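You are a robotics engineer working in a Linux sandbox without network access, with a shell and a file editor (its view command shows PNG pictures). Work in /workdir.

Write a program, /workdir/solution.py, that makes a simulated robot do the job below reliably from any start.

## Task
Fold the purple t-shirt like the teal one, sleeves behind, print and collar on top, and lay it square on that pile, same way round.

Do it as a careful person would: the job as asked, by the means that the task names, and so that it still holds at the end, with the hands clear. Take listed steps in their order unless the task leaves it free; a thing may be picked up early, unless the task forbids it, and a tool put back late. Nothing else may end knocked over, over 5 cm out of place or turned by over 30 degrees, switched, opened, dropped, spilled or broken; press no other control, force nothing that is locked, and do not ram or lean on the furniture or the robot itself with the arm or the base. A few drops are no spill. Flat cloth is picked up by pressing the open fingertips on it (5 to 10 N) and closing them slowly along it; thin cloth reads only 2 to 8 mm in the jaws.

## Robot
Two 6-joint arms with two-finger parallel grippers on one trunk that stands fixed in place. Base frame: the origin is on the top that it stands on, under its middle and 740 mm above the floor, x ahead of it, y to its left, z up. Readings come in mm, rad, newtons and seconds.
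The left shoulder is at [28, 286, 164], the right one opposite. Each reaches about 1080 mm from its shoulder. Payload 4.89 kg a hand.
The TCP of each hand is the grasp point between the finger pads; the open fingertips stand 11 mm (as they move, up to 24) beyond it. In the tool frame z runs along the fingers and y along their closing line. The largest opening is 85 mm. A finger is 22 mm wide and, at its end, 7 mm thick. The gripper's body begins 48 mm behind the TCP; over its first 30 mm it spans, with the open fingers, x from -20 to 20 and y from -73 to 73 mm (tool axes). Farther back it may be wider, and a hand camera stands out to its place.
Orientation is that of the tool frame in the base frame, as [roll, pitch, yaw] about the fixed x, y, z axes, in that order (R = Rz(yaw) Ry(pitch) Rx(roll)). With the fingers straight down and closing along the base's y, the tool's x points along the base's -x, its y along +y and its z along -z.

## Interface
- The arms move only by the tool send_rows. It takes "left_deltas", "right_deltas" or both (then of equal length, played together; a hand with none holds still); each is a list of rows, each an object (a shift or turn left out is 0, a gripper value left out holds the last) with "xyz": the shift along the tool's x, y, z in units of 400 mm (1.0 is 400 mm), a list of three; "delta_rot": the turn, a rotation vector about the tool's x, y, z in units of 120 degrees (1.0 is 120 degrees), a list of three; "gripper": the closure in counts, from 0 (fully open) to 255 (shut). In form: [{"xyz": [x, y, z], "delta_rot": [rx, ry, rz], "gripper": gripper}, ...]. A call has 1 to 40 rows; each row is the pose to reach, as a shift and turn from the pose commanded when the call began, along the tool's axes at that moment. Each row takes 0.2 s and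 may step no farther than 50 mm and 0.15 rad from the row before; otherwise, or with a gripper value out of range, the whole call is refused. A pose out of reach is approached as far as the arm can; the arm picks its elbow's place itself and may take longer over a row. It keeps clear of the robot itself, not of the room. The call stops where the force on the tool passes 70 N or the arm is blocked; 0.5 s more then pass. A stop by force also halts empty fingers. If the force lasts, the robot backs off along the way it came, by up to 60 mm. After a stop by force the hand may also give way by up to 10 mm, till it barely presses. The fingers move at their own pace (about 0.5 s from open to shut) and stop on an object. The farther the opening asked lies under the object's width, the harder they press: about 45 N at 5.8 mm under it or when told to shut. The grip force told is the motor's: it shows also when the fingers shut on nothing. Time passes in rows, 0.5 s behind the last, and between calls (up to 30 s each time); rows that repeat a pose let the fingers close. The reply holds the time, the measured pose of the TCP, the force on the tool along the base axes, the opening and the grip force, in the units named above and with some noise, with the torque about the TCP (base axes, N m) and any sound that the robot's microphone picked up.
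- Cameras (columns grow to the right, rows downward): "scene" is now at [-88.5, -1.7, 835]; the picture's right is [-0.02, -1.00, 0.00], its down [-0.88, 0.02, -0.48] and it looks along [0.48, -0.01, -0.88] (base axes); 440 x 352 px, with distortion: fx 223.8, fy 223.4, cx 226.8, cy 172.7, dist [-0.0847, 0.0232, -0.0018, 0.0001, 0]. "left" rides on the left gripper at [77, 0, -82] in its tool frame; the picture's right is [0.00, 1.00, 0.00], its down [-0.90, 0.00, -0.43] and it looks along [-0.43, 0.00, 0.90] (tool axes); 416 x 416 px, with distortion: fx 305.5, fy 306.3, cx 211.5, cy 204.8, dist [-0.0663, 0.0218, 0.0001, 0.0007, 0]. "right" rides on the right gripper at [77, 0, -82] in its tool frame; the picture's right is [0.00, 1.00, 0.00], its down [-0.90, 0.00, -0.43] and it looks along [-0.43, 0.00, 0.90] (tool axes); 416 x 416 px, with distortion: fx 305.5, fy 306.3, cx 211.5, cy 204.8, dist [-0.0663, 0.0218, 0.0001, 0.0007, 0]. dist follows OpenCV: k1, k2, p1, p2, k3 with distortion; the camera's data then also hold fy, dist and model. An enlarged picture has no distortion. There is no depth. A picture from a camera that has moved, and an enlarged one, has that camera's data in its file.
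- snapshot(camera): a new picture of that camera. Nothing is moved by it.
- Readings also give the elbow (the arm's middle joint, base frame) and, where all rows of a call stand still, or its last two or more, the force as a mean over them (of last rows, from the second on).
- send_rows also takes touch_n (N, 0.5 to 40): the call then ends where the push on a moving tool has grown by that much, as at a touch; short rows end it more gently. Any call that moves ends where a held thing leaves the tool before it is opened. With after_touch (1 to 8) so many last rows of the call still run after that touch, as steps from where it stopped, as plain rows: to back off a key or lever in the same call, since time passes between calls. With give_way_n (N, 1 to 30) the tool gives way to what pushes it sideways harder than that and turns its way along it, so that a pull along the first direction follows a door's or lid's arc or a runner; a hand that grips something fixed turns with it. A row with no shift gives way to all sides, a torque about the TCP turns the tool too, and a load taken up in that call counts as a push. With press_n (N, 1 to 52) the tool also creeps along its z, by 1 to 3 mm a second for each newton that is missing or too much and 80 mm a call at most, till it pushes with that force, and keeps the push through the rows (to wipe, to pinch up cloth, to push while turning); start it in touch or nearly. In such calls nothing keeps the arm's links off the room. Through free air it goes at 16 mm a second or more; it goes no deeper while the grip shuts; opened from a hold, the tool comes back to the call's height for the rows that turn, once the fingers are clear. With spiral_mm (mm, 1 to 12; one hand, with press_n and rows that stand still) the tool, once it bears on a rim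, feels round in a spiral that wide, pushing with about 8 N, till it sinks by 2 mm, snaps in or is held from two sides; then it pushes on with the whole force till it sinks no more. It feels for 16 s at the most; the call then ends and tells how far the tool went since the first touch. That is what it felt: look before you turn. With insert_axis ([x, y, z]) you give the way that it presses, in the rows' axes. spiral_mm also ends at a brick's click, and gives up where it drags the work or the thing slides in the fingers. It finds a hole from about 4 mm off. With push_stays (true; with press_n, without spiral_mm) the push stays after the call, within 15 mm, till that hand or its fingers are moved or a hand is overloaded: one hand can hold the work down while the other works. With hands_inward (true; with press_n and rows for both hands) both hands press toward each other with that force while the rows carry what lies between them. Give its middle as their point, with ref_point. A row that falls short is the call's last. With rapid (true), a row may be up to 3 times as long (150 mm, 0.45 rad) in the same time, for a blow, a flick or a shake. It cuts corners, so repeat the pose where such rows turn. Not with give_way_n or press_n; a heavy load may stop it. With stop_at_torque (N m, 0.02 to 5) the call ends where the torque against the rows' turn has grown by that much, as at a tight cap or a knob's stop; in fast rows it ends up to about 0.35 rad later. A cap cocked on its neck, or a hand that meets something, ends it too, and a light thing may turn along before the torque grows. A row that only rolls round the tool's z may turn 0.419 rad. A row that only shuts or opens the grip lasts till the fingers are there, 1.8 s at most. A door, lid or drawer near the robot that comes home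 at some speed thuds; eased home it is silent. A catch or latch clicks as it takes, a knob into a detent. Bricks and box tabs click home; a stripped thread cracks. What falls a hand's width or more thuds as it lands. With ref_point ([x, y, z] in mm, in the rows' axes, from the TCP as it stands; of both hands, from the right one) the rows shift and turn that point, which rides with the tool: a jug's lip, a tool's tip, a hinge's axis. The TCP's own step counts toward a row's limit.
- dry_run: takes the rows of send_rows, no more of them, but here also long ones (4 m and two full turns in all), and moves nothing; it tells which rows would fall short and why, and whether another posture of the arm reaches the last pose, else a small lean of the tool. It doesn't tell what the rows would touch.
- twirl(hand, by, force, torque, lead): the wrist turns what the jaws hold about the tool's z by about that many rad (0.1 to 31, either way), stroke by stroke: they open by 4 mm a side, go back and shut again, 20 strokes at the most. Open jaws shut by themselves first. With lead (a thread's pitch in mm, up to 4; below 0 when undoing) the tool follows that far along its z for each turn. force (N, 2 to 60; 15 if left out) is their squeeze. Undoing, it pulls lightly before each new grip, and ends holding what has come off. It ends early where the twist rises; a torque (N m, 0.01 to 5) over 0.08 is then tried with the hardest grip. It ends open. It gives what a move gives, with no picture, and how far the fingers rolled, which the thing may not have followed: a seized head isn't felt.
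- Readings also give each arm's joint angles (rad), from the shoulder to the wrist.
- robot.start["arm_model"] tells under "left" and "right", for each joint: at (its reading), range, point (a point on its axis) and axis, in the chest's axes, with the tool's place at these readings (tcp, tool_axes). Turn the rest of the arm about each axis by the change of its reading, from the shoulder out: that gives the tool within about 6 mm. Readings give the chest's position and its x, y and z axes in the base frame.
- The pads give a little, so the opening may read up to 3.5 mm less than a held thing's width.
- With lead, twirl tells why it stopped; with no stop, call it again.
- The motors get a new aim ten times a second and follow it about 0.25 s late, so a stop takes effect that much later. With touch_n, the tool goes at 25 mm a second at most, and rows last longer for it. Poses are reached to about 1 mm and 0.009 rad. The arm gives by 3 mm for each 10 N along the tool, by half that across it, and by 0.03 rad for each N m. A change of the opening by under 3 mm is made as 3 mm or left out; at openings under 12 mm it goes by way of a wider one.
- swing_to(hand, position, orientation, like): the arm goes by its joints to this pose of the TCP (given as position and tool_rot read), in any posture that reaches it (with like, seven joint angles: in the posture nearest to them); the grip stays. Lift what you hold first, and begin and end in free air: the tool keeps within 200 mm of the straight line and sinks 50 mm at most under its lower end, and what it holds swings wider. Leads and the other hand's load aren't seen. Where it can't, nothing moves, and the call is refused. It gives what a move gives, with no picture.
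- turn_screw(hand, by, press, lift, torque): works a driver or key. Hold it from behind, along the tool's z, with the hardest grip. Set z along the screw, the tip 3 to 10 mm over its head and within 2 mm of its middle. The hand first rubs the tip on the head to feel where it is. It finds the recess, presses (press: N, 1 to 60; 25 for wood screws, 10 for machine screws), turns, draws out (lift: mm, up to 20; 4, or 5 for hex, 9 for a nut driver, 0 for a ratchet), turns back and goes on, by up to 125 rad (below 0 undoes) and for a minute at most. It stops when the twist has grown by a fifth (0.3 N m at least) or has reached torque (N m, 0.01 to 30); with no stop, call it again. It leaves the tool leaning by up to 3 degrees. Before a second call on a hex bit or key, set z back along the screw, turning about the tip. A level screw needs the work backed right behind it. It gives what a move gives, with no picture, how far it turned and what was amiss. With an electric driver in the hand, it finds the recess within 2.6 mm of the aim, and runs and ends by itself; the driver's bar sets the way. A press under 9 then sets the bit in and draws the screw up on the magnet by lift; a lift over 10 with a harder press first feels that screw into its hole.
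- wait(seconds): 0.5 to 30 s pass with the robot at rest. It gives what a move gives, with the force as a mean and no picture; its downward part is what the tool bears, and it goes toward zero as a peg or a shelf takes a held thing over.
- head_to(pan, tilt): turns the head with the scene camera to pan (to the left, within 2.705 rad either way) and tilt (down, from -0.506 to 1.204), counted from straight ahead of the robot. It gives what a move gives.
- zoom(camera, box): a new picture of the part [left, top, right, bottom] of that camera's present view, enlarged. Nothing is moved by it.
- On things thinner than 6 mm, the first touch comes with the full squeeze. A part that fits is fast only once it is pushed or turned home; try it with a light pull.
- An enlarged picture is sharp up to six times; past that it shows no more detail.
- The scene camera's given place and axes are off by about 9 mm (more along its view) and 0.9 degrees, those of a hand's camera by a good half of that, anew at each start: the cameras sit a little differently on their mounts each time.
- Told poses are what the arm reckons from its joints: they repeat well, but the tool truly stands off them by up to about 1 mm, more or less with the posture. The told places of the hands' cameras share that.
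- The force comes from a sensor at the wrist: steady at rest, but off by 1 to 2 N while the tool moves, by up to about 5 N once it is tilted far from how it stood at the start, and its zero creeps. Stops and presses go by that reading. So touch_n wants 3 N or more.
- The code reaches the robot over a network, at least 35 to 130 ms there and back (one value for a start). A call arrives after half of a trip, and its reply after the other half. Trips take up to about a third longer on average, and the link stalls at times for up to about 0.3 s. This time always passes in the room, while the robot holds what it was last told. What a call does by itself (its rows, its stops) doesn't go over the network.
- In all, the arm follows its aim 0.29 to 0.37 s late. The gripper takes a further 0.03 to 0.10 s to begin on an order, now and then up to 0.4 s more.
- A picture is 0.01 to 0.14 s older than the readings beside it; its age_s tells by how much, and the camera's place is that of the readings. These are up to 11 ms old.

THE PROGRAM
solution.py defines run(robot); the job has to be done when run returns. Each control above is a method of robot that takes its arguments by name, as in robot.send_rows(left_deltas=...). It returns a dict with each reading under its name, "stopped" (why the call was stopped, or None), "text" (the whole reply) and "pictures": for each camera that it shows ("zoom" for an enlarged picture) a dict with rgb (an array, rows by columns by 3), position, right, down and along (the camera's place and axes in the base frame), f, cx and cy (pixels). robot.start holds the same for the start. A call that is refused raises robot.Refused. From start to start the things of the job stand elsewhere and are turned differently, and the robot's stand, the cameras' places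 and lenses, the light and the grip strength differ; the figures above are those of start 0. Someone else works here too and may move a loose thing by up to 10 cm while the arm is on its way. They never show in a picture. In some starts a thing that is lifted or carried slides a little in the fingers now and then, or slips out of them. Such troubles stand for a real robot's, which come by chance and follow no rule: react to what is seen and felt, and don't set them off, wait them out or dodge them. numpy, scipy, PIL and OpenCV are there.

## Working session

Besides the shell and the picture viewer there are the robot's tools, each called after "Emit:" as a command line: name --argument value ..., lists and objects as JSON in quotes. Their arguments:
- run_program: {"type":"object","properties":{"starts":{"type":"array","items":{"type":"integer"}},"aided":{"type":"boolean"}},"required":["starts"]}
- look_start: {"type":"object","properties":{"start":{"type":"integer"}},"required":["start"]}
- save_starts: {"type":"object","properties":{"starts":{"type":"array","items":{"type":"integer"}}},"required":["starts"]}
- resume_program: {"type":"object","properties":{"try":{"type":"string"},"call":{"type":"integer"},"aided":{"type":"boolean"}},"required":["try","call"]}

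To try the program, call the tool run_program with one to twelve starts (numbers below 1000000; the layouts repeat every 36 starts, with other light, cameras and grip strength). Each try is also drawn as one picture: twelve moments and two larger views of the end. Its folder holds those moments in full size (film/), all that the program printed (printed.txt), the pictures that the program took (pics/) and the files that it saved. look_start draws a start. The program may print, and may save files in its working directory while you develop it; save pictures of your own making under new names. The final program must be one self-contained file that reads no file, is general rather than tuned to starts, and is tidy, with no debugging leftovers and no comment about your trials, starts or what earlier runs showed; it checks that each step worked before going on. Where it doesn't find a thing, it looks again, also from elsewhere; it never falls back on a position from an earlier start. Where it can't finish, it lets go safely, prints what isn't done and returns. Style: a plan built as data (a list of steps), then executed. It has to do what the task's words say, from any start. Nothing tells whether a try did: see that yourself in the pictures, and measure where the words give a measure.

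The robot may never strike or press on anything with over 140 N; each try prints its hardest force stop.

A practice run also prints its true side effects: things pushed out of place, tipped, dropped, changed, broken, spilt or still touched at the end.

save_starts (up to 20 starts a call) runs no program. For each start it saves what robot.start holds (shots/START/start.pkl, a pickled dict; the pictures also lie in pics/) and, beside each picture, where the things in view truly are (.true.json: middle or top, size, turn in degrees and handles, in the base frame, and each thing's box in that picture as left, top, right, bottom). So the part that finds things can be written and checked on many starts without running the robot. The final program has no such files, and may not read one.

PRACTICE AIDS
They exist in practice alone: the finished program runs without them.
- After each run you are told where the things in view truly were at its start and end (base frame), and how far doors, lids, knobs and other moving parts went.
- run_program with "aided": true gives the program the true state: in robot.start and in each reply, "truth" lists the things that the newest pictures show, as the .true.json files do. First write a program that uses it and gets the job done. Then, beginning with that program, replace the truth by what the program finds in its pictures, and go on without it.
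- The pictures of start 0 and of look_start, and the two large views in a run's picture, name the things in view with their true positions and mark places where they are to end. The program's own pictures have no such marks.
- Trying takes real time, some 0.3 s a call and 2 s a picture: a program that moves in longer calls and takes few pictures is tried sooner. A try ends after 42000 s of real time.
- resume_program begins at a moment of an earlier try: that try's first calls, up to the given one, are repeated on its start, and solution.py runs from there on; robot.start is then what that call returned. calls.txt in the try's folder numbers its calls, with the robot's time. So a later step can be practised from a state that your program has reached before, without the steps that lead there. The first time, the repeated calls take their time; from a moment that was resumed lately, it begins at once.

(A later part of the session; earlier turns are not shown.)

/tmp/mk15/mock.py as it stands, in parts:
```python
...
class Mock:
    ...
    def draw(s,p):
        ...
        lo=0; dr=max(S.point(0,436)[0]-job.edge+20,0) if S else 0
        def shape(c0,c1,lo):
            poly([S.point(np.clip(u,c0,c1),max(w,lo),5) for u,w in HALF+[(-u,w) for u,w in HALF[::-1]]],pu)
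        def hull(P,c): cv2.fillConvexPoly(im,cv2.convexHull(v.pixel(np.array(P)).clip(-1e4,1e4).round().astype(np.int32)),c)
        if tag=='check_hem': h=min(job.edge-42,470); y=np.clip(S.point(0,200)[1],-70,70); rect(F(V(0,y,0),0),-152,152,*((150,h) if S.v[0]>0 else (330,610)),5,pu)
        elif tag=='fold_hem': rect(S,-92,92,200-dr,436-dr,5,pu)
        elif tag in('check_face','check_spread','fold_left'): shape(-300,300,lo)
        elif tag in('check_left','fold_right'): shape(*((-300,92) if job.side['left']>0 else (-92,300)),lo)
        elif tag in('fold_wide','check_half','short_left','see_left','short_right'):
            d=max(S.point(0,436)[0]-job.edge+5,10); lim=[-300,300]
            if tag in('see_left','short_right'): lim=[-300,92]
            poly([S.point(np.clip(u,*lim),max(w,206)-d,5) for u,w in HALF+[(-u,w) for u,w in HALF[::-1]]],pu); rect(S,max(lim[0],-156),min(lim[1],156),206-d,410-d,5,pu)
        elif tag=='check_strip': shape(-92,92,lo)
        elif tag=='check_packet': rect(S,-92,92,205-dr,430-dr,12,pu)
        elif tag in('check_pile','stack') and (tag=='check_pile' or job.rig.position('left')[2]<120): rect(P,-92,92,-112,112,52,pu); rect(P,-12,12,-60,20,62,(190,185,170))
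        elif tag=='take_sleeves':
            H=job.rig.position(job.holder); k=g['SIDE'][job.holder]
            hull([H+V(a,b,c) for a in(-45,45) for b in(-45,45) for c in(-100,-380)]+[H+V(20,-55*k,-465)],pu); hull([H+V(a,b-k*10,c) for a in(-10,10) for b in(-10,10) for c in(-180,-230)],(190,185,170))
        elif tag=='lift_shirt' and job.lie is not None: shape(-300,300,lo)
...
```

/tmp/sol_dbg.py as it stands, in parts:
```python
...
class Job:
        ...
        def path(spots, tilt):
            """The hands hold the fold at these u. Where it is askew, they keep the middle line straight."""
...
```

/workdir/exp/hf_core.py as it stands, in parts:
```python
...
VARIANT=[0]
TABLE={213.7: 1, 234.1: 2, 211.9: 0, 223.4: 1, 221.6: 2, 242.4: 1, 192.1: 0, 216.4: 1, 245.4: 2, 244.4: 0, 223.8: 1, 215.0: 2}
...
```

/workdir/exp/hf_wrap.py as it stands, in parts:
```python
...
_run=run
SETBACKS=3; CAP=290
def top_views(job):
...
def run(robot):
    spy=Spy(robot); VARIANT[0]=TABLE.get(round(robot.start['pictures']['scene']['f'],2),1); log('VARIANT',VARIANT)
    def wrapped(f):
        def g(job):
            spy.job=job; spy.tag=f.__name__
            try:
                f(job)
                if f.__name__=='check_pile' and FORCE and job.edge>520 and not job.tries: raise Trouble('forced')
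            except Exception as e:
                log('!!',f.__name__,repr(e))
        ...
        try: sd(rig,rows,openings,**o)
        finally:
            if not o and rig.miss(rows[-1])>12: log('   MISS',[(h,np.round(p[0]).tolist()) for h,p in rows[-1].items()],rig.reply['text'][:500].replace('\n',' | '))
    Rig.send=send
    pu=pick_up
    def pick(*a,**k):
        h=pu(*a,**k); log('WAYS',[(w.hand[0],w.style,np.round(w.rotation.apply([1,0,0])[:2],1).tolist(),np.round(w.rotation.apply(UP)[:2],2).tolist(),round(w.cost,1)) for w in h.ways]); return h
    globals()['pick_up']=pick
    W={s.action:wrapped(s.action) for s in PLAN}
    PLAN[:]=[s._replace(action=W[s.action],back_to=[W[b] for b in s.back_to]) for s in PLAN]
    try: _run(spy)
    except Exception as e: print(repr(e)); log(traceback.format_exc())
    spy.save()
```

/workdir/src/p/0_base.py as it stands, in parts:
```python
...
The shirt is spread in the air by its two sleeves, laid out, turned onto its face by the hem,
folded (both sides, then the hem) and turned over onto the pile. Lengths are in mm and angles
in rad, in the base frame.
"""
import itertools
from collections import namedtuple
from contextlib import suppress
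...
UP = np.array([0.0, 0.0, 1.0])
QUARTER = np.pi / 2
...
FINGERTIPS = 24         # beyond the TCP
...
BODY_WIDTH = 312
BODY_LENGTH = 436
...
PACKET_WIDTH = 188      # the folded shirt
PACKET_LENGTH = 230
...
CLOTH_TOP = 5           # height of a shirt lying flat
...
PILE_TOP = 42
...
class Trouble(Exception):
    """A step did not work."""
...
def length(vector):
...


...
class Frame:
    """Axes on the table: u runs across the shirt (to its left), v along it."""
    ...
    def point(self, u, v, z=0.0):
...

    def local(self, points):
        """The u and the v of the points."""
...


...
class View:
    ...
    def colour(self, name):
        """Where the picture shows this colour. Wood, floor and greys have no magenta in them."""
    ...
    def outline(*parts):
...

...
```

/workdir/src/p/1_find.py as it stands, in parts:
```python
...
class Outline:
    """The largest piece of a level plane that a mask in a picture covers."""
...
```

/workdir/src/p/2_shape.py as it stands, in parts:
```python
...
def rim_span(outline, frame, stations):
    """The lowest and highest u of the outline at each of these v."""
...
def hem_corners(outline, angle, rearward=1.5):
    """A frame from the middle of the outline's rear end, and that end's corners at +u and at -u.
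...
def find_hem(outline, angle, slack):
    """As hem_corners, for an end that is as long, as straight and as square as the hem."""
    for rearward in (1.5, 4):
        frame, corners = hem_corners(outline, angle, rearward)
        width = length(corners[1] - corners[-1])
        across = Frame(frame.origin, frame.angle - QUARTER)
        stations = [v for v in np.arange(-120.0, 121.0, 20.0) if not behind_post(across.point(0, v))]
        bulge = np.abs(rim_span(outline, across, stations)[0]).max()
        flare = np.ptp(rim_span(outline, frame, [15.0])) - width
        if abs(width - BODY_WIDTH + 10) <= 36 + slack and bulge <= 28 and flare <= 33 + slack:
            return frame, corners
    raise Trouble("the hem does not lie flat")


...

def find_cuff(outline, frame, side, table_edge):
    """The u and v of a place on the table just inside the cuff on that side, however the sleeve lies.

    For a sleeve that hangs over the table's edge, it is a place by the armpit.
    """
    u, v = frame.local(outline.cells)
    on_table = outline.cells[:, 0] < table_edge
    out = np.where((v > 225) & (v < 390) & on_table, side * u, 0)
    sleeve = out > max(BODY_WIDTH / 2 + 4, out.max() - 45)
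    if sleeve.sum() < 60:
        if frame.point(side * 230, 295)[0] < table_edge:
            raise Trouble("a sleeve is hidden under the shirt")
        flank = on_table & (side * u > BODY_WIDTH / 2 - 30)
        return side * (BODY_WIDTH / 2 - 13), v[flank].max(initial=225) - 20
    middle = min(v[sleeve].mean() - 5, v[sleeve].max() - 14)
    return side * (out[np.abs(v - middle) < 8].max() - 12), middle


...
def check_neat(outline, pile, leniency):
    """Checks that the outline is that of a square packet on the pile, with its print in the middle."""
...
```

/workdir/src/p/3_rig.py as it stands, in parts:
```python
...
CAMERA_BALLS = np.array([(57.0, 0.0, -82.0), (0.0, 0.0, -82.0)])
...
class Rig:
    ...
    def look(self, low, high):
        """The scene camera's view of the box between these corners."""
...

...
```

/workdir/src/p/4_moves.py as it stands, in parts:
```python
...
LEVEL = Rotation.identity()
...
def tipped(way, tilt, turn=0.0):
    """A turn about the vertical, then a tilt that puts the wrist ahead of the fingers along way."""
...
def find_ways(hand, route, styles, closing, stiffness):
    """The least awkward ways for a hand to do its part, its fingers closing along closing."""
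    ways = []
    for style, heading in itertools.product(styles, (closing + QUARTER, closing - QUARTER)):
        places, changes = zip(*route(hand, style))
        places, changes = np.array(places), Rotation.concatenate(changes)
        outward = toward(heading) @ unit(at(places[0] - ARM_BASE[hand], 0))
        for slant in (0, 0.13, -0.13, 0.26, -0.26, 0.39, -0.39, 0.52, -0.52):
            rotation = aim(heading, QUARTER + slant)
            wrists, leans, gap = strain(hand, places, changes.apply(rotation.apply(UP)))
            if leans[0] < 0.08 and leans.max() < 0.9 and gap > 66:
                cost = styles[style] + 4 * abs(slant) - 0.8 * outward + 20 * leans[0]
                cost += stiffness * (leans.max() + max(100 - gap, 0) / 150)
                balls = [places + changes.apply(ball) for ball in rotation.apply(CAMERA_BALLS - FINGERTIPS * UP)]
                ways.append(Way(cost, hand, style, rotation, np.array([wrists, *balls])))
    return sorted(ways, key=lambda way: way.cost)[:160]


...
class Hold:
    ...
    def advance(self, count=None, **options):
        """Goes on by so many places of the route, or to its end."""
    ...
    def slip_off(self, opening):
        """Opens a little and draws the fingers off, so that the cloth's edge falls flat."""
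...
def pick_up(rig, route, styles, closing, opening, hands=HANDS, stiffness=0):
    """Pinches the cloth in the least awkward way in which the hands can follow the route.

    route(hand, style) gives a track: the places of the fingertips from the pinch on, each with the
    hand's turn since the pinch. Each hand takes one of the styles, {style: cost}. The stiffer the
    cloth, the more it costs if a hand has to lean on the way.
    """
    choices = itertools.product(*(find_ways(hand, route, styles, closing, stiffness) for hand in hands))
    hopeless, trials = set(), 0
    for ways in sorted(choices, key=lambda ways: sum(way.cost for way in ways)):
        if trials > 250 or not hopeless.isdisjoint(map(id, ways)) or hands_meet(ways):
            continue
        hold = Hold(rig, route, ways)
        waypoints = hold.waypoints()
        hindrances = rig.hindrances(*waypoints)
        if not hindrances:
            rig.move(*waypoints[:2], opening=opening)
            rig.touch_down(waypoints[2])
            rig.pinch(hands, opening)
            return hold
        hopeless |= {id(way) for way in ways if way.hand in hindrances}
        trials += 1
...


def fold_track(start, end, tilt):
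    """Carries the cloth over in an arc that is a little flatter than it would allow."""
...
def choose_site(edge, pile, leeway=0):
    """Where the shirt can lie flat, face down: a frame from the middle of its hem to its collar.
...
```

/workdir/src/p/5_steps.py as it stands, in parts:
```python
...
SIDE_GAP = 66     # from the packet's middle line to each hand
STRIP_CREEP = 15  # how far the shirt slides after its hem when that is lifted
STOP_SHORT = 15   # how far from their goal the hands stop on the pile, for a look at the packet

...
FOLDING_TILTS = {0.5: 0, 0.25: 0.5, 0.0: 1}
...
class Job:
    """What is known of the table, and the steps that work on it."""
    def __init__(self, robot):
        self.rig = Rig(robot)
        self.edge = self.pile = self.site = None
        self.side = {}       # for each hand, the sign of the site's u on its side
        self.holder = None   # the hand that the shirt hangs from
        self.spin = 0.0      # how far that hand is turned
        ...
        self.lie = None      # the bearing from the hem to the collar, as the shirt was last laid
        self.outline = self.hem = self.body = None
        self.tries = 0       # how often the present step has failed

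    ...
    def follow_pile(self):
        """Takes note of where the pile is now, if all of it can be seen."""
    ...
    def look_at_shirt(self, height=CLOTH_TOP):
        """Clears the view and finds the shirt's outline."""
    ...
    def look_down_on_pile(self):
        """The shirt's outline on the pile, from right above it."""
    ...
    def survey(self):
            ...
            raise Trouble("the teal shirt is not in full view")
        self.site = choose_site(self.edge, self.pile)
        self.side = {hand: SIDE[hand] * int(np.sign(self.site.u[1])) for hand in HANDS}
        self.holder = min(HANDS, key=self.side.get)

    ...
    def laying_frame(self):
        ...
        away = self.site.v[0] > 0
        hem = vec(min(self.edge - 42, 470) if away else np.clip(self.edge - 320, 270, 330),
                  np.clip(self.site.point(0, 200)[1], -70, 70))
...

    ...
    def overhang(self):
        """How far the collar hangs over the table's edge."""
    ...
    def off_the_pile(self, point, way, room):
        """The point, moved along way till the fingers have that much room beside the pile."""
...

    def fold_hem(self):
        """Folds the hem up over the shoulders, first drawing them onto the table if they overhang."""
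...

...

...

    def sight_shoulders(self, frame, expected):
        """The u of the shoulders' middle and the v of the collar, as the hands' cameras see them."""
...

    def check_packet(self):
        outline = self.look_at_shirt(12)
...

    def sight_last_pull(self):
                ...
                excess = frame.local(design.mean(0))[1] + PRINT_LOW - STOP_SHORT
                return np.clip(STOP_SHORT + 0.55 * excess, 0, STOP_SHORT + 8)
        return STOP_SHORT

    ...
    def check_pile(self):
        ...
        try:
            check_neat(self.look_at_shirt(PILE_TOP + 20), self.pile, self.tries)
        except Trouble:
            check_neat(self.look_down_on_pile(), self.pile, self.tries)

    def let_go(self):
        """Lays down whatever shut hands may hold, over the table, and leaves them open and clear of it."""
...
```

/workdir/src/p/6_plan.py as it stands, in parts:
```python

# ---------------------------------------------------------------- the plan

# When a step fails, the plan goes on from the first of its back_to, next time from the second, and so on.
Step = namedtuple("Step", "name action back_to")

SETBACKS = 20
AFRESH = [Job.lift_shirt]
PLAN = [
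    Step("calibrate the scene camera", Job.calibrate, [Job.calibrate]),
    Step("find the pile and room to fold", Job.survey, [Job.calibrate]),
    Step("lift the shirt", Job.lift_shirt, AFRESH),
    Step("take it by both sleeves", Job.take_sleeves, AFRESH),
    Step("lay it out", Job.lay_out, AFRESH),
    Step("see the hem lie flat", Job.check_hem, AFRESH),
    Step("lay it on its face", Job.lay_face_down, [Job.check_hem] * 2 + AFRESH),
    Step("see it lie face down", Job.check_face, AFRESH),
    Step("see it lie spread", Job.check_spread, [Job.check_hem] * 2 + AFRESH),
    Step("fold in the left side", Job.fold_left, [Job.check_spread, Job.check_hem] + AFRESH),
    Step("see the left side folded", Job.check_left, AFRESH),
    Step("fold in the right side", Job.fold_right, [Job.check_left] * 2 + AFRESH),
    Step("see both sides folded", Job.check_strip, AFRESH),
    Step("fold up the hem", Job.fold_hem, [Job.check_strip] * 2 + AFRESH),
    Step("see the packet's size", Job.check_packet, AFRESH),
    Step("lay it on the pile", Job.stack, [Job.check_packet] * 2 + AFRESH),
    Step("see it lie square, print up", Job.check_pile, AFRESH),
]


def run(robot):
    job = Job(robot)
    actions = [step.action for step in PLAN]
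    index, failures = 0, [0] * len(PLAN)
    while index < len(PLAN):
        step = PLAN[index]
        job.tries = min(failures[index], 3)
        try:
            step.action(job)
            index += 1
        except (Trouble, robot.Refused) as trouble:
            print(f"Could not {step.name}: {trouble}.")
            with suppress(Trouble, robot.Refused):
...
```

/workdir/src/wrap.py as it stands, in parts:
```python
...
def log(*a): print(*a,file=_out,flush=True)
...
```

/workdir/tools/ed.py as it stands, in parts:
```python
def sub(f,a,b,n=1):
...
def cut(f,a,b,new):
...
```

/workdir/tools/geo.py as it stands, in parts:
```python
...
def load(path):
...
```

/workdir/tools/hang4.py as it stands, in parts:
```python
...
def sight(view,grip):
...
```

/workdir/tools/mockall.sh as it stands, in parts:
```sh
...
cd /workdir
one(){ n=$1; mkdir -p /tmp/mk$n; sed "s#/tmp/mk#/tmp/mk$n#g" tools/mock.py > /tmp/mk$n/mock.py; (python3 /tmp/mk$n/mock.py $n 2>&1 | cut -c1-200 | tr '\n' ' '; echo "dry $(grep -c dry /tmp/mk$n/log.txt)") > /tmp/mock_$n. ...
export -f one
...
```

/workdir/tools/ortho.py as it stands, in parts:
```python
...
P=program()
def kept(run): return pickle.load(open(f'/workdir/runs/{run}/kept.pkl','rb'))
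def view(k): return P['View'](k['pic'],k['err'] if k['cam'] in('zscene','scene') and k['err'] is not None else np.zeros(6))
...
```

View /workdir/view/b.png

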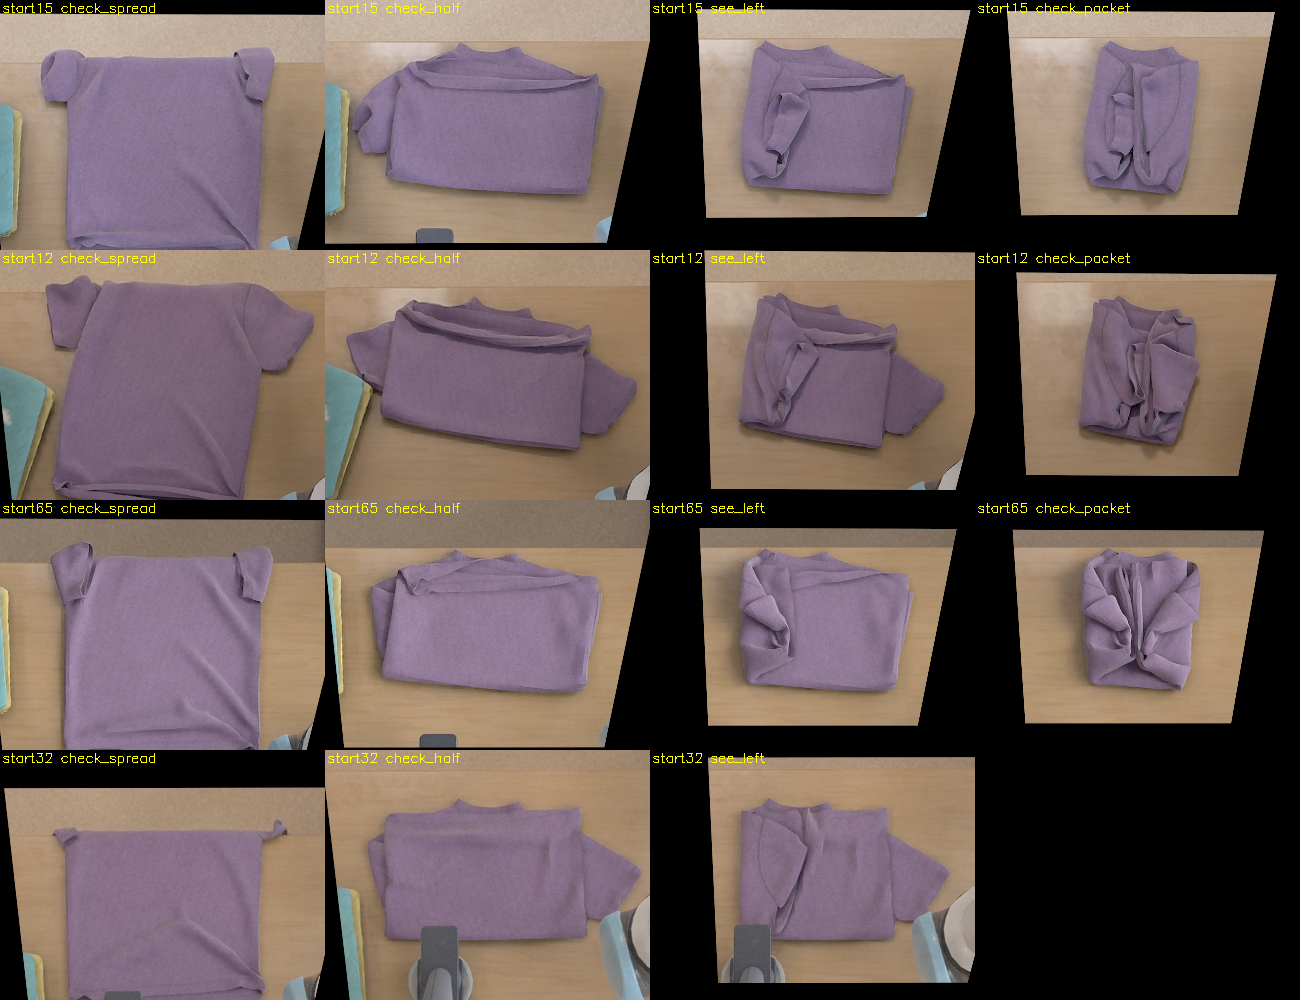

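```bash
cd /workdir && cat > tools/hemtest.py <<'E'
import sys,os; sys.path.insert(0,'/workdir/tools')
from ortho import *
# every first-kind hem look in the dev runs: numbers and the truth
cache='/tmp/hemset.pkl'
S=pickle.load(open(cache,'rb')) if os.path.exists(cache) else {}
for d in sorted(glob.glob('/workdir/runs/02[5-9]_start*')+glob.glob('/workdir/runs/03[1-9]_start*')):
    name=d.split('/')[-1]
    if name in S or not os.path.exists(d+'/kept.pkl'): continue
    try: K=kept(name)
    except Exception: continue
    T=[k for k in K if k['tag']=='check_hem' and k['cam']=='zscene']
    site=[l for l in open(d+'/log.txt') if l.startswith('site')]
    if not site: continue
    S[name]=[(k,float(site[0].split()[-1]),float(site[0].split()[1])) for k in T[1::2]]
pickle.dump(S,open(cache,'wb'))
for name,L in S.items():
  for k,a,edge in L:
    v=view(k)
    try: o=P['Outline'](v,v.colour('purple'),5,'p')
    except Exception: continue
    t=k['truth']; lie=np.pi if np.cos(a)>0 else 0.0
    H=np.array(t['own_corners'][:2]) if t and 'own_corners' in t else None
    good=None if H is None else (np.linalg.norm(H[0]-H[1])>265 and abs(H[0,0]-H[1,0])<120)
    out=[]
    for rw in (1.5,4,8):
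        try:
            f,c=P['hem_corners'](o,lie,rw); w=np.linalg.norm(c[1]-c[-1]); ac=P['Frame'](f.origin,f.angle-np.pi/2)
            b=np.abs(P['rim_span'](o,ac,np.arange(-120.,121,20))[0]).max(); fl=np.ptp(P['rim_span'](o,f,[15.0]))-w
            e=max(min(np.linalg.norm((x-h)[:2]) for h in H) for x in c.values()) if H is not None else -1
            out.append(f'w{w:.0f} b{b:.0f} f{fl:.0f} e{e:.0f}')
        except Exception as ex: out.append('-')
    try: P['find_hem'](o,lie,0); ok=True
    except Exception: ok=False
    if good is not None and (good!=ok or edge<360 or '-a' in sys.argv): print(name,round(k['t']),edge,'good',good,'ok',ok,' | '.join(out))
print(sum(len(L) for L in S.values()))
E
python3 tools/hemtest.py
```

```text
027_start37 85 552.0 good True ok False w264 b32 f20 e431 | - | -
027_start37 112 552.0 good True ok False w236 b31 f35 e436 | w129 b39 f67 e438 | -
027_start45 82 550.0 good True ok False w284 b35 f18 e437 | - | -
027_start45 111 550.0 good True ok False w217 b27 f38 e441 | w161 b26 f89 e441 | -
028_start101 91 398.0 good True ok False w354 b7 f10 e337 | w339 b7 f30 e337 | w321 b10 f48 e337
028_start74 82 448.0 good True ok False w381 b34 f2 e343 | w296 b7 f38 e370 | w296 b7 f38 e370
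029_start123 81 400.0 good True ok False w348 b6 f18 e328 | w317 b20 f42 e341 | w311 b20 f51 e341
029_start137 84 400.0 good True ok False w357 b17 f12 e352 | w357 b17 f12 e352 | w346 b18 f23 e352
029_start140 60 350.0 good True ok True w364 b35 f23 e74 | w297 b13 f13 e6 | w281 b12 f26 e11
029_start140 117 350.0 good False ok False w420 b51 f12 e288 | w268 b11 f59 e286 | w262 b12 f62 e280
029_start140 228 350.0 good False ok False w335 b35 f18 e316 | w329 b37 f24 e316 | -
029_start140 287 350.0 good False ok False w399 b64 f37 e319 | w280 b30 f47 e319 | -
029_start140 378 350.0 good False ok False w390 b9 f32 e287 | w384 b10 f36 e287 | w379 b10 f41 e287
029_start140 501 350.0 good False ok False w383 b30 f33 e286 | w324 b20 f77 e234 | w259 b12 f132 e222
029_start140 600 350.0 good False ok False w393 b27 f32 e240 | w387 b25 f36 e240 | w263 b14 f135 e240
029_start140 699 350.0 good False ok False w404 b34 f30 e264 | w323 b15 f89 e224 | w298 b13 f111 e216
031_start104 65 350.0 good True ok True w385 b47 f16 e103 | w299 b15 f8 e7 | w219 b63 f84 e74
031_start104 185 350.0 good False ok False w365 b16 f21 e183 | w347 b20 f36 e175 | w306 b25 f72 e145
031_start104 221 350.0 good True ok True w297 b7 f8 e9 | w297 b7 f8 e9 | w297 b7 f8 e9
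031_start104 344 350.0 good False ok False w336 b38 f23 e217 | w320 b42 f38 e211 | w313 b43 f45 e204
031_start104 380 350.0 good True ok True w336 b10 f18 e77 | w336 b10 f18 e77 | -
031_start104 408 350.0 good False ok True w275 b21 f27 e274 | - | -
031_start104 457 350.0 good False ok False w392 b56 f13 e329 | w240 b38 f48 e329 | w240 b38 f48 e329
031_start104 511 350.0 good False ok False w384 b39 f27 e340 | w292 b14 f74 e258 | w261 b8 f87 e229
031_start104 546 350.0 good False ok False w312 b24 f40 e255 | w266 b11 f60 e221 | w266 b11 f60 e221
031_start93 321 646.0 good True ok False - | - | -
035_start140 60 350.0 good True ok False w342 b26 f16 e46 | w305 b14 f42 e7 | w239 b11 f74 e61
035_start140 115 350.0 good False ok False w455 b21 f40 e268 | w432 b20 f59 e265 | w343 b30 f138 e196
035_start140 150 350.0 good False ok False w448 b48 f21 e303 | w384 b32 f60 e301 | -
035_start32 61 350.0 good True ok True w301 b13 f9 e2 | w301 b13 f9 e2 | w301 b13 f9 e2
036_start104 62 348.0 good True ok False w343 b25 f11 e50 | w300 b14 f48 e5 | w300 b14 f48 e5
036_start104 125 348.0 good False ok False w427 b28 f18 e328 | w419 b26 f24 e323 | w288 b14 f118 e196
036_start104 224 348.0 good False ok False w330 b28 f20 e143 | w242 b15 f84 e85 | w228 b14 f90 e78
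036_start104 259 348.0 good False ok False w405 b15 f6 e254 | w395 b14 f18 e247 | w367 b17 f51 e247
036_start32 61 350.0 good True ok True w301 b12 f10 e2 | w301 b12 f10 e2 | w301 b12 f10 e2
036_start68 58 348.0 good True ok False w345 b23 f14 e48 | w302 b14 f51 e7 | w302 b14 f51 e7
036_start68 112 348.0 good False ok False w401 b46 f21 e275 | w247 b16 f31 e275 | w247 b16 f31 e275
036_start68 214 348.0 good False ok False w439 b28 f2 e268 | w350 b11 f94 e215 | w350 b11 f94 e215
036_start68 249 348.0 good False ok False w425 b12 f24 e263 | w389 b8 f54 e260 | w389 b8 f54 e260
208
```

```bash
cd /workdir && for d in runs/03[56]_start*; do if grep -q HALF $d/log.txt; then echo "$d $(grep site $d/log.txt | tail -1 | cut -c1-12) $(grep COLLAR $d/log.txt | tail -1) $(grep HALF $d/log.txt|head -1|cut -c1-70)"; grep "^fold_wide" $d/log.txt | tail -4 | head -3 | cut -c10-100 | sed 's/real [0-9]*//'; fi; done
```

```text
runs/035_start2 site 448.0 [ COLLAR 364 341 HALF [214. -68.   0.] -0.03 width 309 length 210 u -182 227
 send_rows 6 P t 93.6   l[88, 63, 27] w4.3 r[94, -208, 29] w3.1
 send_rows 16  t 97.5   l[350, 60, 105] w4.3 r[346, -216, 107] w2.9
 send_rows 5  t 99.4   l[399, 60, 40] w4.3 r[395, -216, 40] w2.9
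runs/035_start29 site 400.0 [ COLLAR 324 326 HALF [199. -76.   0.] -0.09 width 303 length 208 u -187 238
 send_rows 6 P t 98.1   l[101, 36, 26] w4.3 r[84, -219, 28] w3.2
 send_rows 15  t 101.9   l[323, 37, 107] w4.3 r[299, -222, 106] w2.9
 send_rows 5  t 103.8   l[396, 37, 38] w4.3 r[374, -221, 41] w2.9
runs/035_start32 site 350.0 [ COLLAR 274 247 HALF [ 99. -54.   0.] -0.01 width 312 length 217 u -212 187
 send_rows 6 P t 103.7   l[83, 70, 26] w3.6 r[81, -189, 27] w3.2
 send_rows 18  t 108.0   l[249, 74, 106] w3.6 r[250, -190, 106] w3.2
 send_rows 5  t 110.0   l[295, 73, 40] w3.6 r[296, -189, 41] w3.2
runs/035_start38 site 450.0 [ COLLAR 375 367 HALF [224. -81.   0.] 0.0 width 310 length 212 u -242 235
 send_rows 6 P t 97.2   l[78, 59, 26] w2.8 r[84, -207, 27] w5.5
 send_rows 16  t 101.1   l[351, 57, 105] w2.8 r[349, -212, 107] w3.7
 send_rows 5  t 102.9   l[414, 57, 41] w2.3 r[411, -213, 37] w3.7
runs/035_start65 site 398.0 [ COLLAR 330 335 HALF [196. -78.   0.] -0.1 width 303 length 206 u -191 190
 send_rows 6 P t 107.5   l[94, 23, 28] w3.6 r[76, -212, 28] w2.8
 send_rows 15  t 111.3   l[322, 24, 109] w3.6 r[295, -220, 109] w2.8
 send_rows 5  t 113.2   l[398, 22, 37] w3.6 r[372, -221, 38] w2.8
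runs/036_start0 site 550.0 [ COLLAR 426 416 HALF [296. -67.   0.] -0.16 width 305 length 228 u -242 229
 send_rows 6 P t 111.0   l[141, 73, 26] w3.3 r[102, -178, 26] w1.5
 send_rows 16  t 114.9   l[432, 36, 100] w3.3 r[396, -223, 99] w1.5
 send_rows 5  t 116.8   l[493, 27, 40] w3.3 r[457, -230, 40] w1.5
runs/036_start12 site 446.0 [ COLLAR 334 318 HALF [206. -78.   0.] -0.17 width 309 length 214 u -233 238
 send_rows 6 P t 102.5   l[131, 77, 26] w4.4 r[104, -184, 28] w3.6
 send_rows 15  t 106.3   l[337, 48, 100] w4.4 r[297, -219, 102] w3.6
 send_rows 5  t 108.3   l[393, 40, 41] w4.4 r[353, -227, 40] w3.2
runs/036_start13 site 450.0 [ COLLAR 352 360 HALF [220. -80.   0.] -0.13 width 318 length 230 u -196 234
 send_rows 6 P t 108.2   l[117, 61, 26] w3.3 r[87, -203, 27] w2.7
 send_rows 16  t 112.2   l[339, 36, 101] w3.3 r[304, -231, 103] w2.7
 send_rows 5  t 114.2   l[417, 24, 41] w2.7 r[382, -241, 38] w2.7
runs/036_start15 site 400.0 [ COLLAR 312 313 HALF [162. -81.   0.] -0.08 width 299 length 227 u -177 221
 send_rows 6 P t 100.7   l[96, 32, 26] w7.7 r[82, -216, 28] w2.6
 send_rows 17  t 104.8   l[274, 30, 101] w3.8 r[265, -226, 104] w1.9
 send_rows 5  t 106.7   l[346, 28, 40] w3.8 r[338, -229, 38] w1.9
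runs/036_start2 site 448.0 [ COLLAR 336 338 HALF [209. -70.   0.] 0.04 width 294 length 229 u -199 234
 send_rows 6 P t 98.5   l[104, 39, 27] w3.1 r[124, -222, 27] w2.9
 send_rows 15  t 102.2   l[309, 58, 101] w3.1 r[327, -210, 103] w2.4
 send_rows 5  t 104.0   l[382, 63, 40] w2.9 r[400, -204, 38] w2.4
runs/036_start29 site 400.0 [ COLLAR 319 329 HALF [170. -71.   0.] -0.03 width 309 length 227 u -178 211
 send_rows 6 P t 104.2   l[86, 43, 26] w2.9 r[89, -214, 27] w2.5
 send_rows 15  t 107.9   l[280, 46, 101] w2.9 r[269, -218, 103] w2.2
 send_rows 5  t 109.8   l[362, 47, 37] w2.9 r[352, -218, 38] w2.2
runs/036_start32 site 350.0 [ COLLAR 262 221 HALF [ 76. -72.   0.] 0.0 width 312 length 220 u -249 189
 send_rows 6 P t 96.6   l[80, 61, 27] w3.6 r[98, -201, 27] w3.6
 send_rows 18  t 100.9   l[219, 64, 100] w3.2 r[220, -204, 103] w3.2
 send_rows 5  t 102.8   l[261, 64, 41] w3.2 r[261, -204, 37] w3.2
runs/036_start5 site 546.0 [ COLLAR 426 401 HALF [285. -78.   0.] -0.24 width 314 length 224 u -197 222
 send_rows 6 P t 115.2   l[152, 71, 26] w3.6 r[97, -186, 27] w2.4
 send_rows 16  t 119.2   l[440, 17, 100] w3.6 r[389, -245, 101] w2.0
 send_rows 5  t 121.1   l[485, 10, 40] w3.6 r[434, -254, 37] w2.0
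runs/036_start51 site 398.0 [ COLLAR 315 320 HALF [178. -68.   0.] -0.05 width 312 length 214 u -193 190
 send_rows 6 P t 102.4   l[100, 25, 26] w3.4 r[90, -219, 28] w2.3
 send_rows 17  t 106.6   l[287, 33, 100] w3.4 r[272, -213, 104] w2.3
 send_rows 5  t 108.5   l[363, 35, 40] w3.4 r[348, -212, 37] w2.3
runs/036_start65 site 398.0 [ COLLAR 315 312 HALF [174. -71.   0.] -0.07 width 304 length 215 u -182 186
 send_rows 6 P t 99.6   l[102, 34, 27] w3.1 r[87, -222, 27] w2.8
 send_rows 17  t 103.8   l[290, 35, 101] w3.1 r[266, -227, 104] w2.8
 send_rows 5  t 105.7   l[360, 35, 38] w3.1 r[335, -227, 38] w2.8
```

```bash
cd /workdir && cp -r src/p src/p_old13 && python3 - <<'E'
import sys; sys.path.insert(0,'tools')
from ed import *
sub('4_moves.py','trials > 250','trials > 700')
sub('4_moves.py','''                balls = [places + changes.apply(ball) for ball in rotation.apply(CAMERA_BALLS - FINGERTIPS * UP)]
''','''                offsets = rotation.apply(CAMERA_BALLS - FINGERTIPS * UP)
                balls = [places + changes.apply(offset) for offset in offsets]
''')
sub('1_find.py' if 'flare <= 33' in open('src/p/1_find.py').read() else '2_shape.py','flare <= 33 + slack','flare <= 37 + slack')
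sub('2_shape.py','''def find_cuff(''','''def find_half(outline, angle, folded=()):
    """For a shirt with its hem folded up: a frame from that fold along the middle line."""
    frame, corners = hem_corners(outline, angle, rearward=4)
    flap = (BODY_WIDTH - PACKET_WIDTH) / 2
    width, depth = length(corners[1] - corners[-1]), frame.local(outline.rim)[1].max()
    if abs(width + flap * len(folded) - BODY_WIDTH + 8) > 38 or abs(depth - PACKET_LENGTH) > 40:
        raise Trouble("the fold is not where it should be")
    return Frame(frame.point(sum(folded) * flap / 2, 0), frame.angle)


def find_cuff(''')
sub('5_steps.py','min(self.edge - 42, 470)','min(self.edge - 26, 470)')
sub('5_steps.py','''STOP_SHORT = 15 ''','''SHALLOW = 475     # the sleeves of a spread shirt hang over a table's edge that is nearer than this
STOP_SHORT = 15 ''')
sub('5_steps.py','''        self.edge = self.pile = self.site = None
''','''        self.edge = self.pile = self.site = None
        self.shallow = False
''')
sub('5_steps.py','self.outline = self.hem = self.body = None','self.outline = self.hem = self.body = self.half = None')
sub('5_steps.py','''        self.site = choose_site(self.edge, self.pile)
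        self.side''','''        self.site, self.shallow = choose_site(self.edge, self.pile), self.edge < SHALLOW
        self.side''')
cut('5_steps.py','    def fold_hem(self):','    def sight_shoulders','''    def carry_hem(self, gap, short, sight):
        """Folds the hem up to that short of the collar, the hands at most gap from the middle line.

        Shoulders that overhang are first drawn onto the table; sight then tells where they came to lie.
        """
        frame = self.body.frame
        drag = self.overhang() + 20 if self.overhang() > -5 else 0
        seen = min(frame.local(self.outline.rim)[1].max(), BODY_LENGTH + 15)
        middle, collar = 0, BODY_LENGTH - drag if drag else seen - STRIP_CREEP
        top = np.interp(drag, (0, 120, 180), (80, 218, 246))
        styles = {(tilt, 10 + 4 * self.tries + more): cost + more / 25
                  for tilt, cost in FOLDING_TILTS.items() for more in (0, 10, 22)}

        def route(hand, style):
            (tilt, inside), side = style, self.side[hand]
            u, v = frame.local(self.body.corners[side])
            start = frame.point(side * np.clip(side * u - 16, SIDE_GAP, gap), v + inside, 6)
            start = self.off_the_pile(start, -side * frame.u, 24)
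            u, end = frame.local(start)[0], collar - short + inside
            if not drag:
                return fold_track(start, frame.point(u, end, 20), tilt)
            curve = [(inside + 15, top / 2, 0), (inside + 5, top, 0),
                     (max(end - 225, inside + 5), max(0.85 * top, 145), 0),
                     (end - 130, 135, 0), (end - 60, 83, 0), (end - 20, 44, 0.6), (end, 18, 1)]
            return [(start, LEVEL)] + [(frame.point(u + middle, v, z), tipped(frame.v, share * tilt))
                                       for v, z, share in curve]

        hold = pick_up(self.rig, route, styles, frame.angle, 40)
        self.sleeves = {}
        if drag:
            hold.advance(5, step=36, rest=1)
            middle, collar = sight(frame, collar)
        hold.advance()
        hold.slip_off(24)

    def fold_hem(self):
        self.carry_hem(SIDE_GAP, 45, self.sight_shoulders)

''')
sub('5_steps.py','''    def check_packet(self):''','''    # ---- folding on a shallow table

    def halve(self):
        self.carry_hem(BODY_WIDTH / 2, 72, self.sight_collar)

    def sight_collar(self, frame, expected):
        """As sight_shoulders, from the head: hands that are far apart leave the collar in its view."""
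        view = self.rig.look(frame.point(260, expected - 240), frame.point(-260, expected + 80))
        u, v = frame.local(Outline(view, view.colour("purple"), CLOTH_TOP, "purple shirt").rim)
        return 0, np.clip(v[np.abs(u) < 75].max(initial=0), expected - 45, expected + 45)

    def check_half(self):
        self.half = find_half(self.look_at_shirt(8), self.site.angle)

    def fold_flap(self, hand, height):
        """Folds the halved shirt's side by that hand onto the back. It is short, so one hand does."""
        side, frame = self.side[hand], self.half
        self.follow_pile()
        reach = np.max(side * np.array(rim_span(self.outline, frame, [95.0])))
        styles = {(tilt, 13 + 5 * self.tries + more): cost + more / 15
                  for tilt, cost in FOLDING_TILTS.items() for more in (0, 15, 30, 50)}

        def route(_, style):
            tilt, inset = style
            start = self.off_the_pile(frame.point(side * (reach - inset), 95, 6), -side * frame.u, 40)
            out = side * frame.local(start)[0]
            crease = PACKET_WIDTH / 2 - 4 + 0.1 * (out - 143)
            return fold_track(start, frame.point(side * (2 * crease - out), 95, height), tilt)

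        hold = pick_up(self.rig, route, styles, frame.angle + QUARTER, 36, [hand])
        hold.advance()
        hold.slip_off(24)

    def fold_left_flap(self):
        self.fold_flap("left", height=16)

    def check_left_flap(self):
        side = self.side["left"]
        self.half = find_half(self.look_at_shirt(8), self.site.angle, folded=[side])
        if (side * self.half.local(self.outline.rim)[0]).max() > 125:
            raise Trouble("the left side is not folded in")

    def fold_right_flap(self):
        self.fold_flap("right", height=24)

    # ---- stacking

    def check_packet(self):''')
sub('5_steps.py','np.clip(STOP_SHORT + 0.55 * excess, 0, STOP_SHORT + 8)','STOP_SHORT + np.clip(4 + 0.55 * excess, -STOP_SHORT, 10)')
sub('5_steps.py','''        try:
            check_neat(self.look_at_shirt(PILE_TOP + 20), self.pile, self.tries)
        except Trouble:
            check_neat(self.look_down_on_pile(), self.pile, self.tries)
''','''        leniency = self.tries + self.shallow
        try:
            check_neat(self.look_at_shirt(PILE_TOP + 20), self.pile, leniency)
        except Trouble:
            check_neat(self.look_down_on_pile(), self.pile, leniency)
''')
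sub('0_base.py','from collections import namedtuple','from collections import Counter, namedtuple')
sub('0_base.py','''folded (both sides, then the hem) and turned over onto the pile. Lengths are in mm and angles
in rad, in the base frame.''','''folded (both sides, then the hem; on a shallow table the hem first) and turned over onto the pile.
Lengths are in mm and angles in rad, in the base frame.''')
open('src/p/6_plan.py','w').write('''

# ---------------------------------------------------------------- the plan

# When a step fails, the plan goes on from the first of its back_to, next time from the second, and so on.
Step = namedtuple("Step", "name action back_to")

SETBACKS = 20
AFRESH = [Job.lift_shirt]
SPREADING = [
    Step("calibrate the scene camera", Job.calibrate, [Job.calibrate]),
    Step("find the pile and room to fold", Job.survey, [Job.calibrate]),
    Step("lift the shirt", Job.lift_shirt, AFRESH),
    Step("take it by both sleeves", Job.take_sleeves, AFRESH),
    Step("lay it out", Job.lay_out, AFRESH),
    Step("see the hem lie flat", Job.check_hem, AFRESH),
    Step("lay it on its face", Job.lay_face_down, [Job.check_hem] * 2 + AFRESH),
    Step("see it lie face down", Job.check_face, AFRESH),
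    Step("see it lie spread", Job.check_spread, [Job.check_hem] * 2 + AFRESH),
]
SIDES_FIRST = [
    Step("fold in the left side", Job.fold_left, [Job.check_spread, Job.check_hem] + AFRESH),
    Step("see the left side folded", Job.check_left, AFRESH),
    Step("fold in the right side", Job.fold_right, [Job.check_left] * 2 + AFRESH),
    Step("see both sides folded", Job.check_strip, AFRESH),
    Step("fold up the hem", Job.fold_hem, [Job.check_strip] * 2 + AFRESH),
]
HEM_FIRST = [
    Step("fold up the hem", Job.halve, [Job.check_spread, Job.check_hem] + AFRESH),
    Step("see the hem folded up", Job.check_half, AFRESH),
    Step("fold in the left side", Job.fold_left_flap, [Job.check_half] * 2 + AFRESH),
    Step("see the left side folded", Job.check_left_flap, [Job.check_half] + AFRESH),
    Step("fold in the right side", Job.fold_right_flap, [Job.check_left_flap] * 2 + AFRESH),
]
STACKING = [
    Step("see the packet's size", Job.check_packet, AFRESH),
    Step("lay it on the pile", Job.stack, [Job.check_packet] * 2 + AFRESH),
    Step("see it lie square, print up", Job.check_pile, AFRESH),
]


def plan_for(job):
    """Sleeves that hang over a shallow table's edge are out of reach till the hem is folded up."""
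    return SPREADING + (HEM_FIRST if job.shallow else SIDES_FIRST) + STACKING


def run(robot):
    job = Job(robot)
    index, failures = 0, Counter()
    while index < len(plan_for(job)):
        plan = plan_for(job)
        step = plan[index]
        job.tries = min(failures[step.action], 3)
        try:
            step.action(job)
            index += 1
        except (Trouble, robot.Refused) as trouble:
            print(f"Could not {step.name}: {trouble}.")
            with suppress(Trouble, robot.Refused):
                job.let_go()
            if sum(failures.values()) == SETBACKS:
                print("Not done: " + "; ".join(step.name for step in plan[index:]) + ".")
                return
            back_to = step.back_to[failures[step.action] % len(step.back_to)]
            failures[step.action] += 1
            index = [step.action for step in plan].index(back_to)
    print("The purple t-shirt lies folded on the pile.")
''')
w=open('exp/hf_wrap.py').read()
w=w.replace("; VARIANT[0]=TABLE.get(round(robot.start['pictures']['scene']['f'],2),1); log('VARIANT',VARIANT)","")
w=w.replace('''    W={s.action:wrapped(s.action) for s in PLAN}
    PLAN[:]=[s._replace(action=W[s.action],back_to=[W[b] for b in s.back_to]) for s in PLAN]
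''','''    lc=Job.sight_collar
    def sight_collar(job,frame,expected):
        r=lc(job,frame,expected); log('COLLAR',round(expected),np.round(r),'edge',job.edge); return r
    Job.sight_collar=sight_collar
    LISTS=(SPREADING,SIDES_FIRST,HEM_FIRST,STACKING)
    W={s.action:wrapped(s.action) for L in LISTS for s in L}
    for L in LISTS: L[:]=[s._replace(action=W[s.action],back_to=[W[b] for b in s.back_to]) for s in L]
''').replace('SETBACKS=3; CAP=290','SETBACKS=2; CAP=270')
open('exp/h5.py','w').write(w)
m=open('tools/mock.py').read()
m=m.replace("elif tag in('fold_wide','check_half','short_left','see_left','short_right'):","elif tag in('halve','check_half','fold_left_flap','check_left_flap','fold_right_flap'):").replace("if tag in('see_left','short_right')","if tag in('check_left_flap','fold_right_flap')").replace("job.edge+5,10); lim","job.edge+15,10); lim")
open('tools/mock.py','w').write(m)
E
tools/mk.sh h5; time tools/mockall.sh 32 15 29 12 13 2 7 0 5 3 18; for n in 32 15 29 12 13 2 7; do echo $n; grep -E "WAYS|site|!!" /tmp/mk$n/log.txt | tail -4 | sed 's/np.float64//g' | cut -c1-170; done
```

```text
1696 solution.py
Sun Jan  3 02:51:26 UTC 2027
The purple t-shirt lies folded on the pile. 32 t 134 dry 0
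The purple t-shirt lies folded on the pile. 15 t 132 dry 0
The purple t-shirt lies folded on the pile. 29 t 132 dry 0
The purple t-shirt lies folded on the pile. 12 t 130 dry 0
The purple t-shirt lies folded on the pile. 13 t 131 dry 1
The purple t-shirt lies folded on the pile. 2 t 131 dry 1
The purple t-shirt lies folded on the pile. 7 t 129 dry 1
The purple t-shirt lies folded on the pile. 0 t 131 dry 1
The purple t-shirt lies folded on the pile. 5 t 131 dry 1
The purple t-shirt lies folded on the pile. 3 t 132 dry 4
The purple t-shirt lies folded on the pile. 18 t 132 dry 0
32
WAYS [('l', (0.5, 10), [-0.0, 1.0], [0.0, 0.0], (-0.8)), ('r', (0.5, 10), [0.0, -1.0], [0.0, -0.13], (-0.3))]
WAYS [('l', (0.5, 13), [-1.0, 0.0], [0.0, 0.0], (-0.4))]
WAYS [('r', (0.5, 13), [-1.0, 0.0], [-0.26, 0.0], (0.5))]
WAYS [('l', (66, 0.45, 0.3, 0.3), [-0.0, 1.0], [-0.0, 0.13], (2.8)), ('r', (66, 0.9, 0.6, 0.6), [0.0, -1.0], [-0.0, 0.13], (1.1))]
15
WAYS [('l', (0.5, 10), [-0.0, 1.0], [0.0, 0.0], (-0.8)), ('r', (0.5, 10), [-0.0, -1.0], [-0.0, -0.26], (0.5))]
WAYS [('l', (0.5, 13), [-1.0, 0.0], [0.0, 0.0], (-0.4))]
WAYS [('r', (0.5, 13), [-1.0, 0.0], [-0.13, 0.0], (0.3))]
WAYS [('l', (66, 0.9, 0.6, 0.6), [-0.0, 1.0], [0.0, 0.0], (1.4)), ('r', (66, 0.45, 1.2, 0.6), [-0.0, -1.0], [0.0, 0.0], (0.3))]
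29
WAYS [('l', (0.5, 10), [0.0, 1.0], [0.0, 0.0], (-0.8)), ('r', (0.5, 10), [-0.0, -1.0], [-0.0, -0.26], (0.3))]
WAYS [('l', (0.5, 13), [-1.0, 0.0], [0.0, 0.0], (-0.4))]
WAYS [('r', (0.5, 13), [-1.0, 0.0], [-0.13, 0.0], (-0.2))]
WAYS [('l', (66, 0.9, 0.6, 0.6), [-0.0, 1.0], [0.0, 0.0], (1.0)), ('r', (66, 0.45, 0.9, 0.6), [-0.0, -1.0], [0.0, 0.0], (0.0))]
12
WAYS [('l', (0.5, 10), [0.1, 1.0], [0.0, 0.0], (-0.8)), ('r', (0.5, 10), [-0.1, -1.0], [-0.02, -0.13], (-0.3))]
WAYS [('l', (0.5, 13), [-1.0, 0.1], [0.0, 0.0], (-0.6))]
WAYS [('r', (0.5, 13), [-1.0, 0.1], [0.0, 0.0], (-0.5))]
WAYS [('l', (66, 0.45, 1.2, 0.6), [0.1, 1.0], [0.0, 0.0], (0.5)), ('r', (66, 0.0, 0.3, 0.3), [-0.1, -1.0], [0.0, 0.0], (-0.3))]
13
WAYS [('l', (0.5, 10), [0.2, 1.0], [0.0, 0.0], (-0.7)), ('r', (0.5, 10), [-0.2, -1.0], [-0.03, -0.13], (-0.3))]
WAYS [('l', (0.5, 13), [-1.0, 0.2], [0.0, 0.0], (-0.7))]
WAYS [('r', (0.5, 13), [-1.0, 0.2], [-0.13, 0.03], (-0.1))]
WAYS [('l', (66, 0.9, 0.6, 0.6), [0.2, 1.0], [0.0, 0.0], (1.4)), ('r', (66, 0.0, 1.2, 0.6), [-0.2, -1.0], [0.03, 0.13], (0.2))]
2
WAYS [('l', (0.5, 10), [0.1, 1.0], [0.0, 0.0], (-0.8)), ('r', (0.5, 10), [-0.1, -1.0], [-0.02, -0.13], (-0.3))]
WAYS [('l', (0.5, 13), [-1.0, 0.1], [0.0, 0.0], (-0.6))]
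WAYS [('r', (0.5, 13), [-1.0, 0.1], [0.0, 0.0], (-0.2))]
WAYS [('l', (66, 0.9, 0.6, 0.6), [0.1, 1.0], [0.02, 0.13], (1.2)), ('r', (66, 0.9, 1.2, 0.6), [-0.1, -1.0], [0.0, 0.0], (1.0))]
7
WAYS [('l', (0.5, 10), [0.0, 1.0], [0.0, 0.0], (-0.8)), ('r', (0.5, 10), [-0.0, -0.9], [-0.0, -0.38], (0.8))]
WAYS [('l', (0.5, 13), [-1.0, 0.0], [0.0, 0.0], (-0.5))]
WAYS [('r', (0.5, 13), [-1.0, 0.0], [0.0, 0.0], (-0.8))]
WAYS [('l', (66, 0.0, 0.6, 0.6), [0.0, 1.0], [0.0, 0.0], (-0.7)), ('r', (66, 0.0, 0.6, 0.6), [-0.0, -1.0], [0.0, 0.0], (-0.7))]
real	0m42.079s
user	1m15.197s
sys	0m4.154s
```

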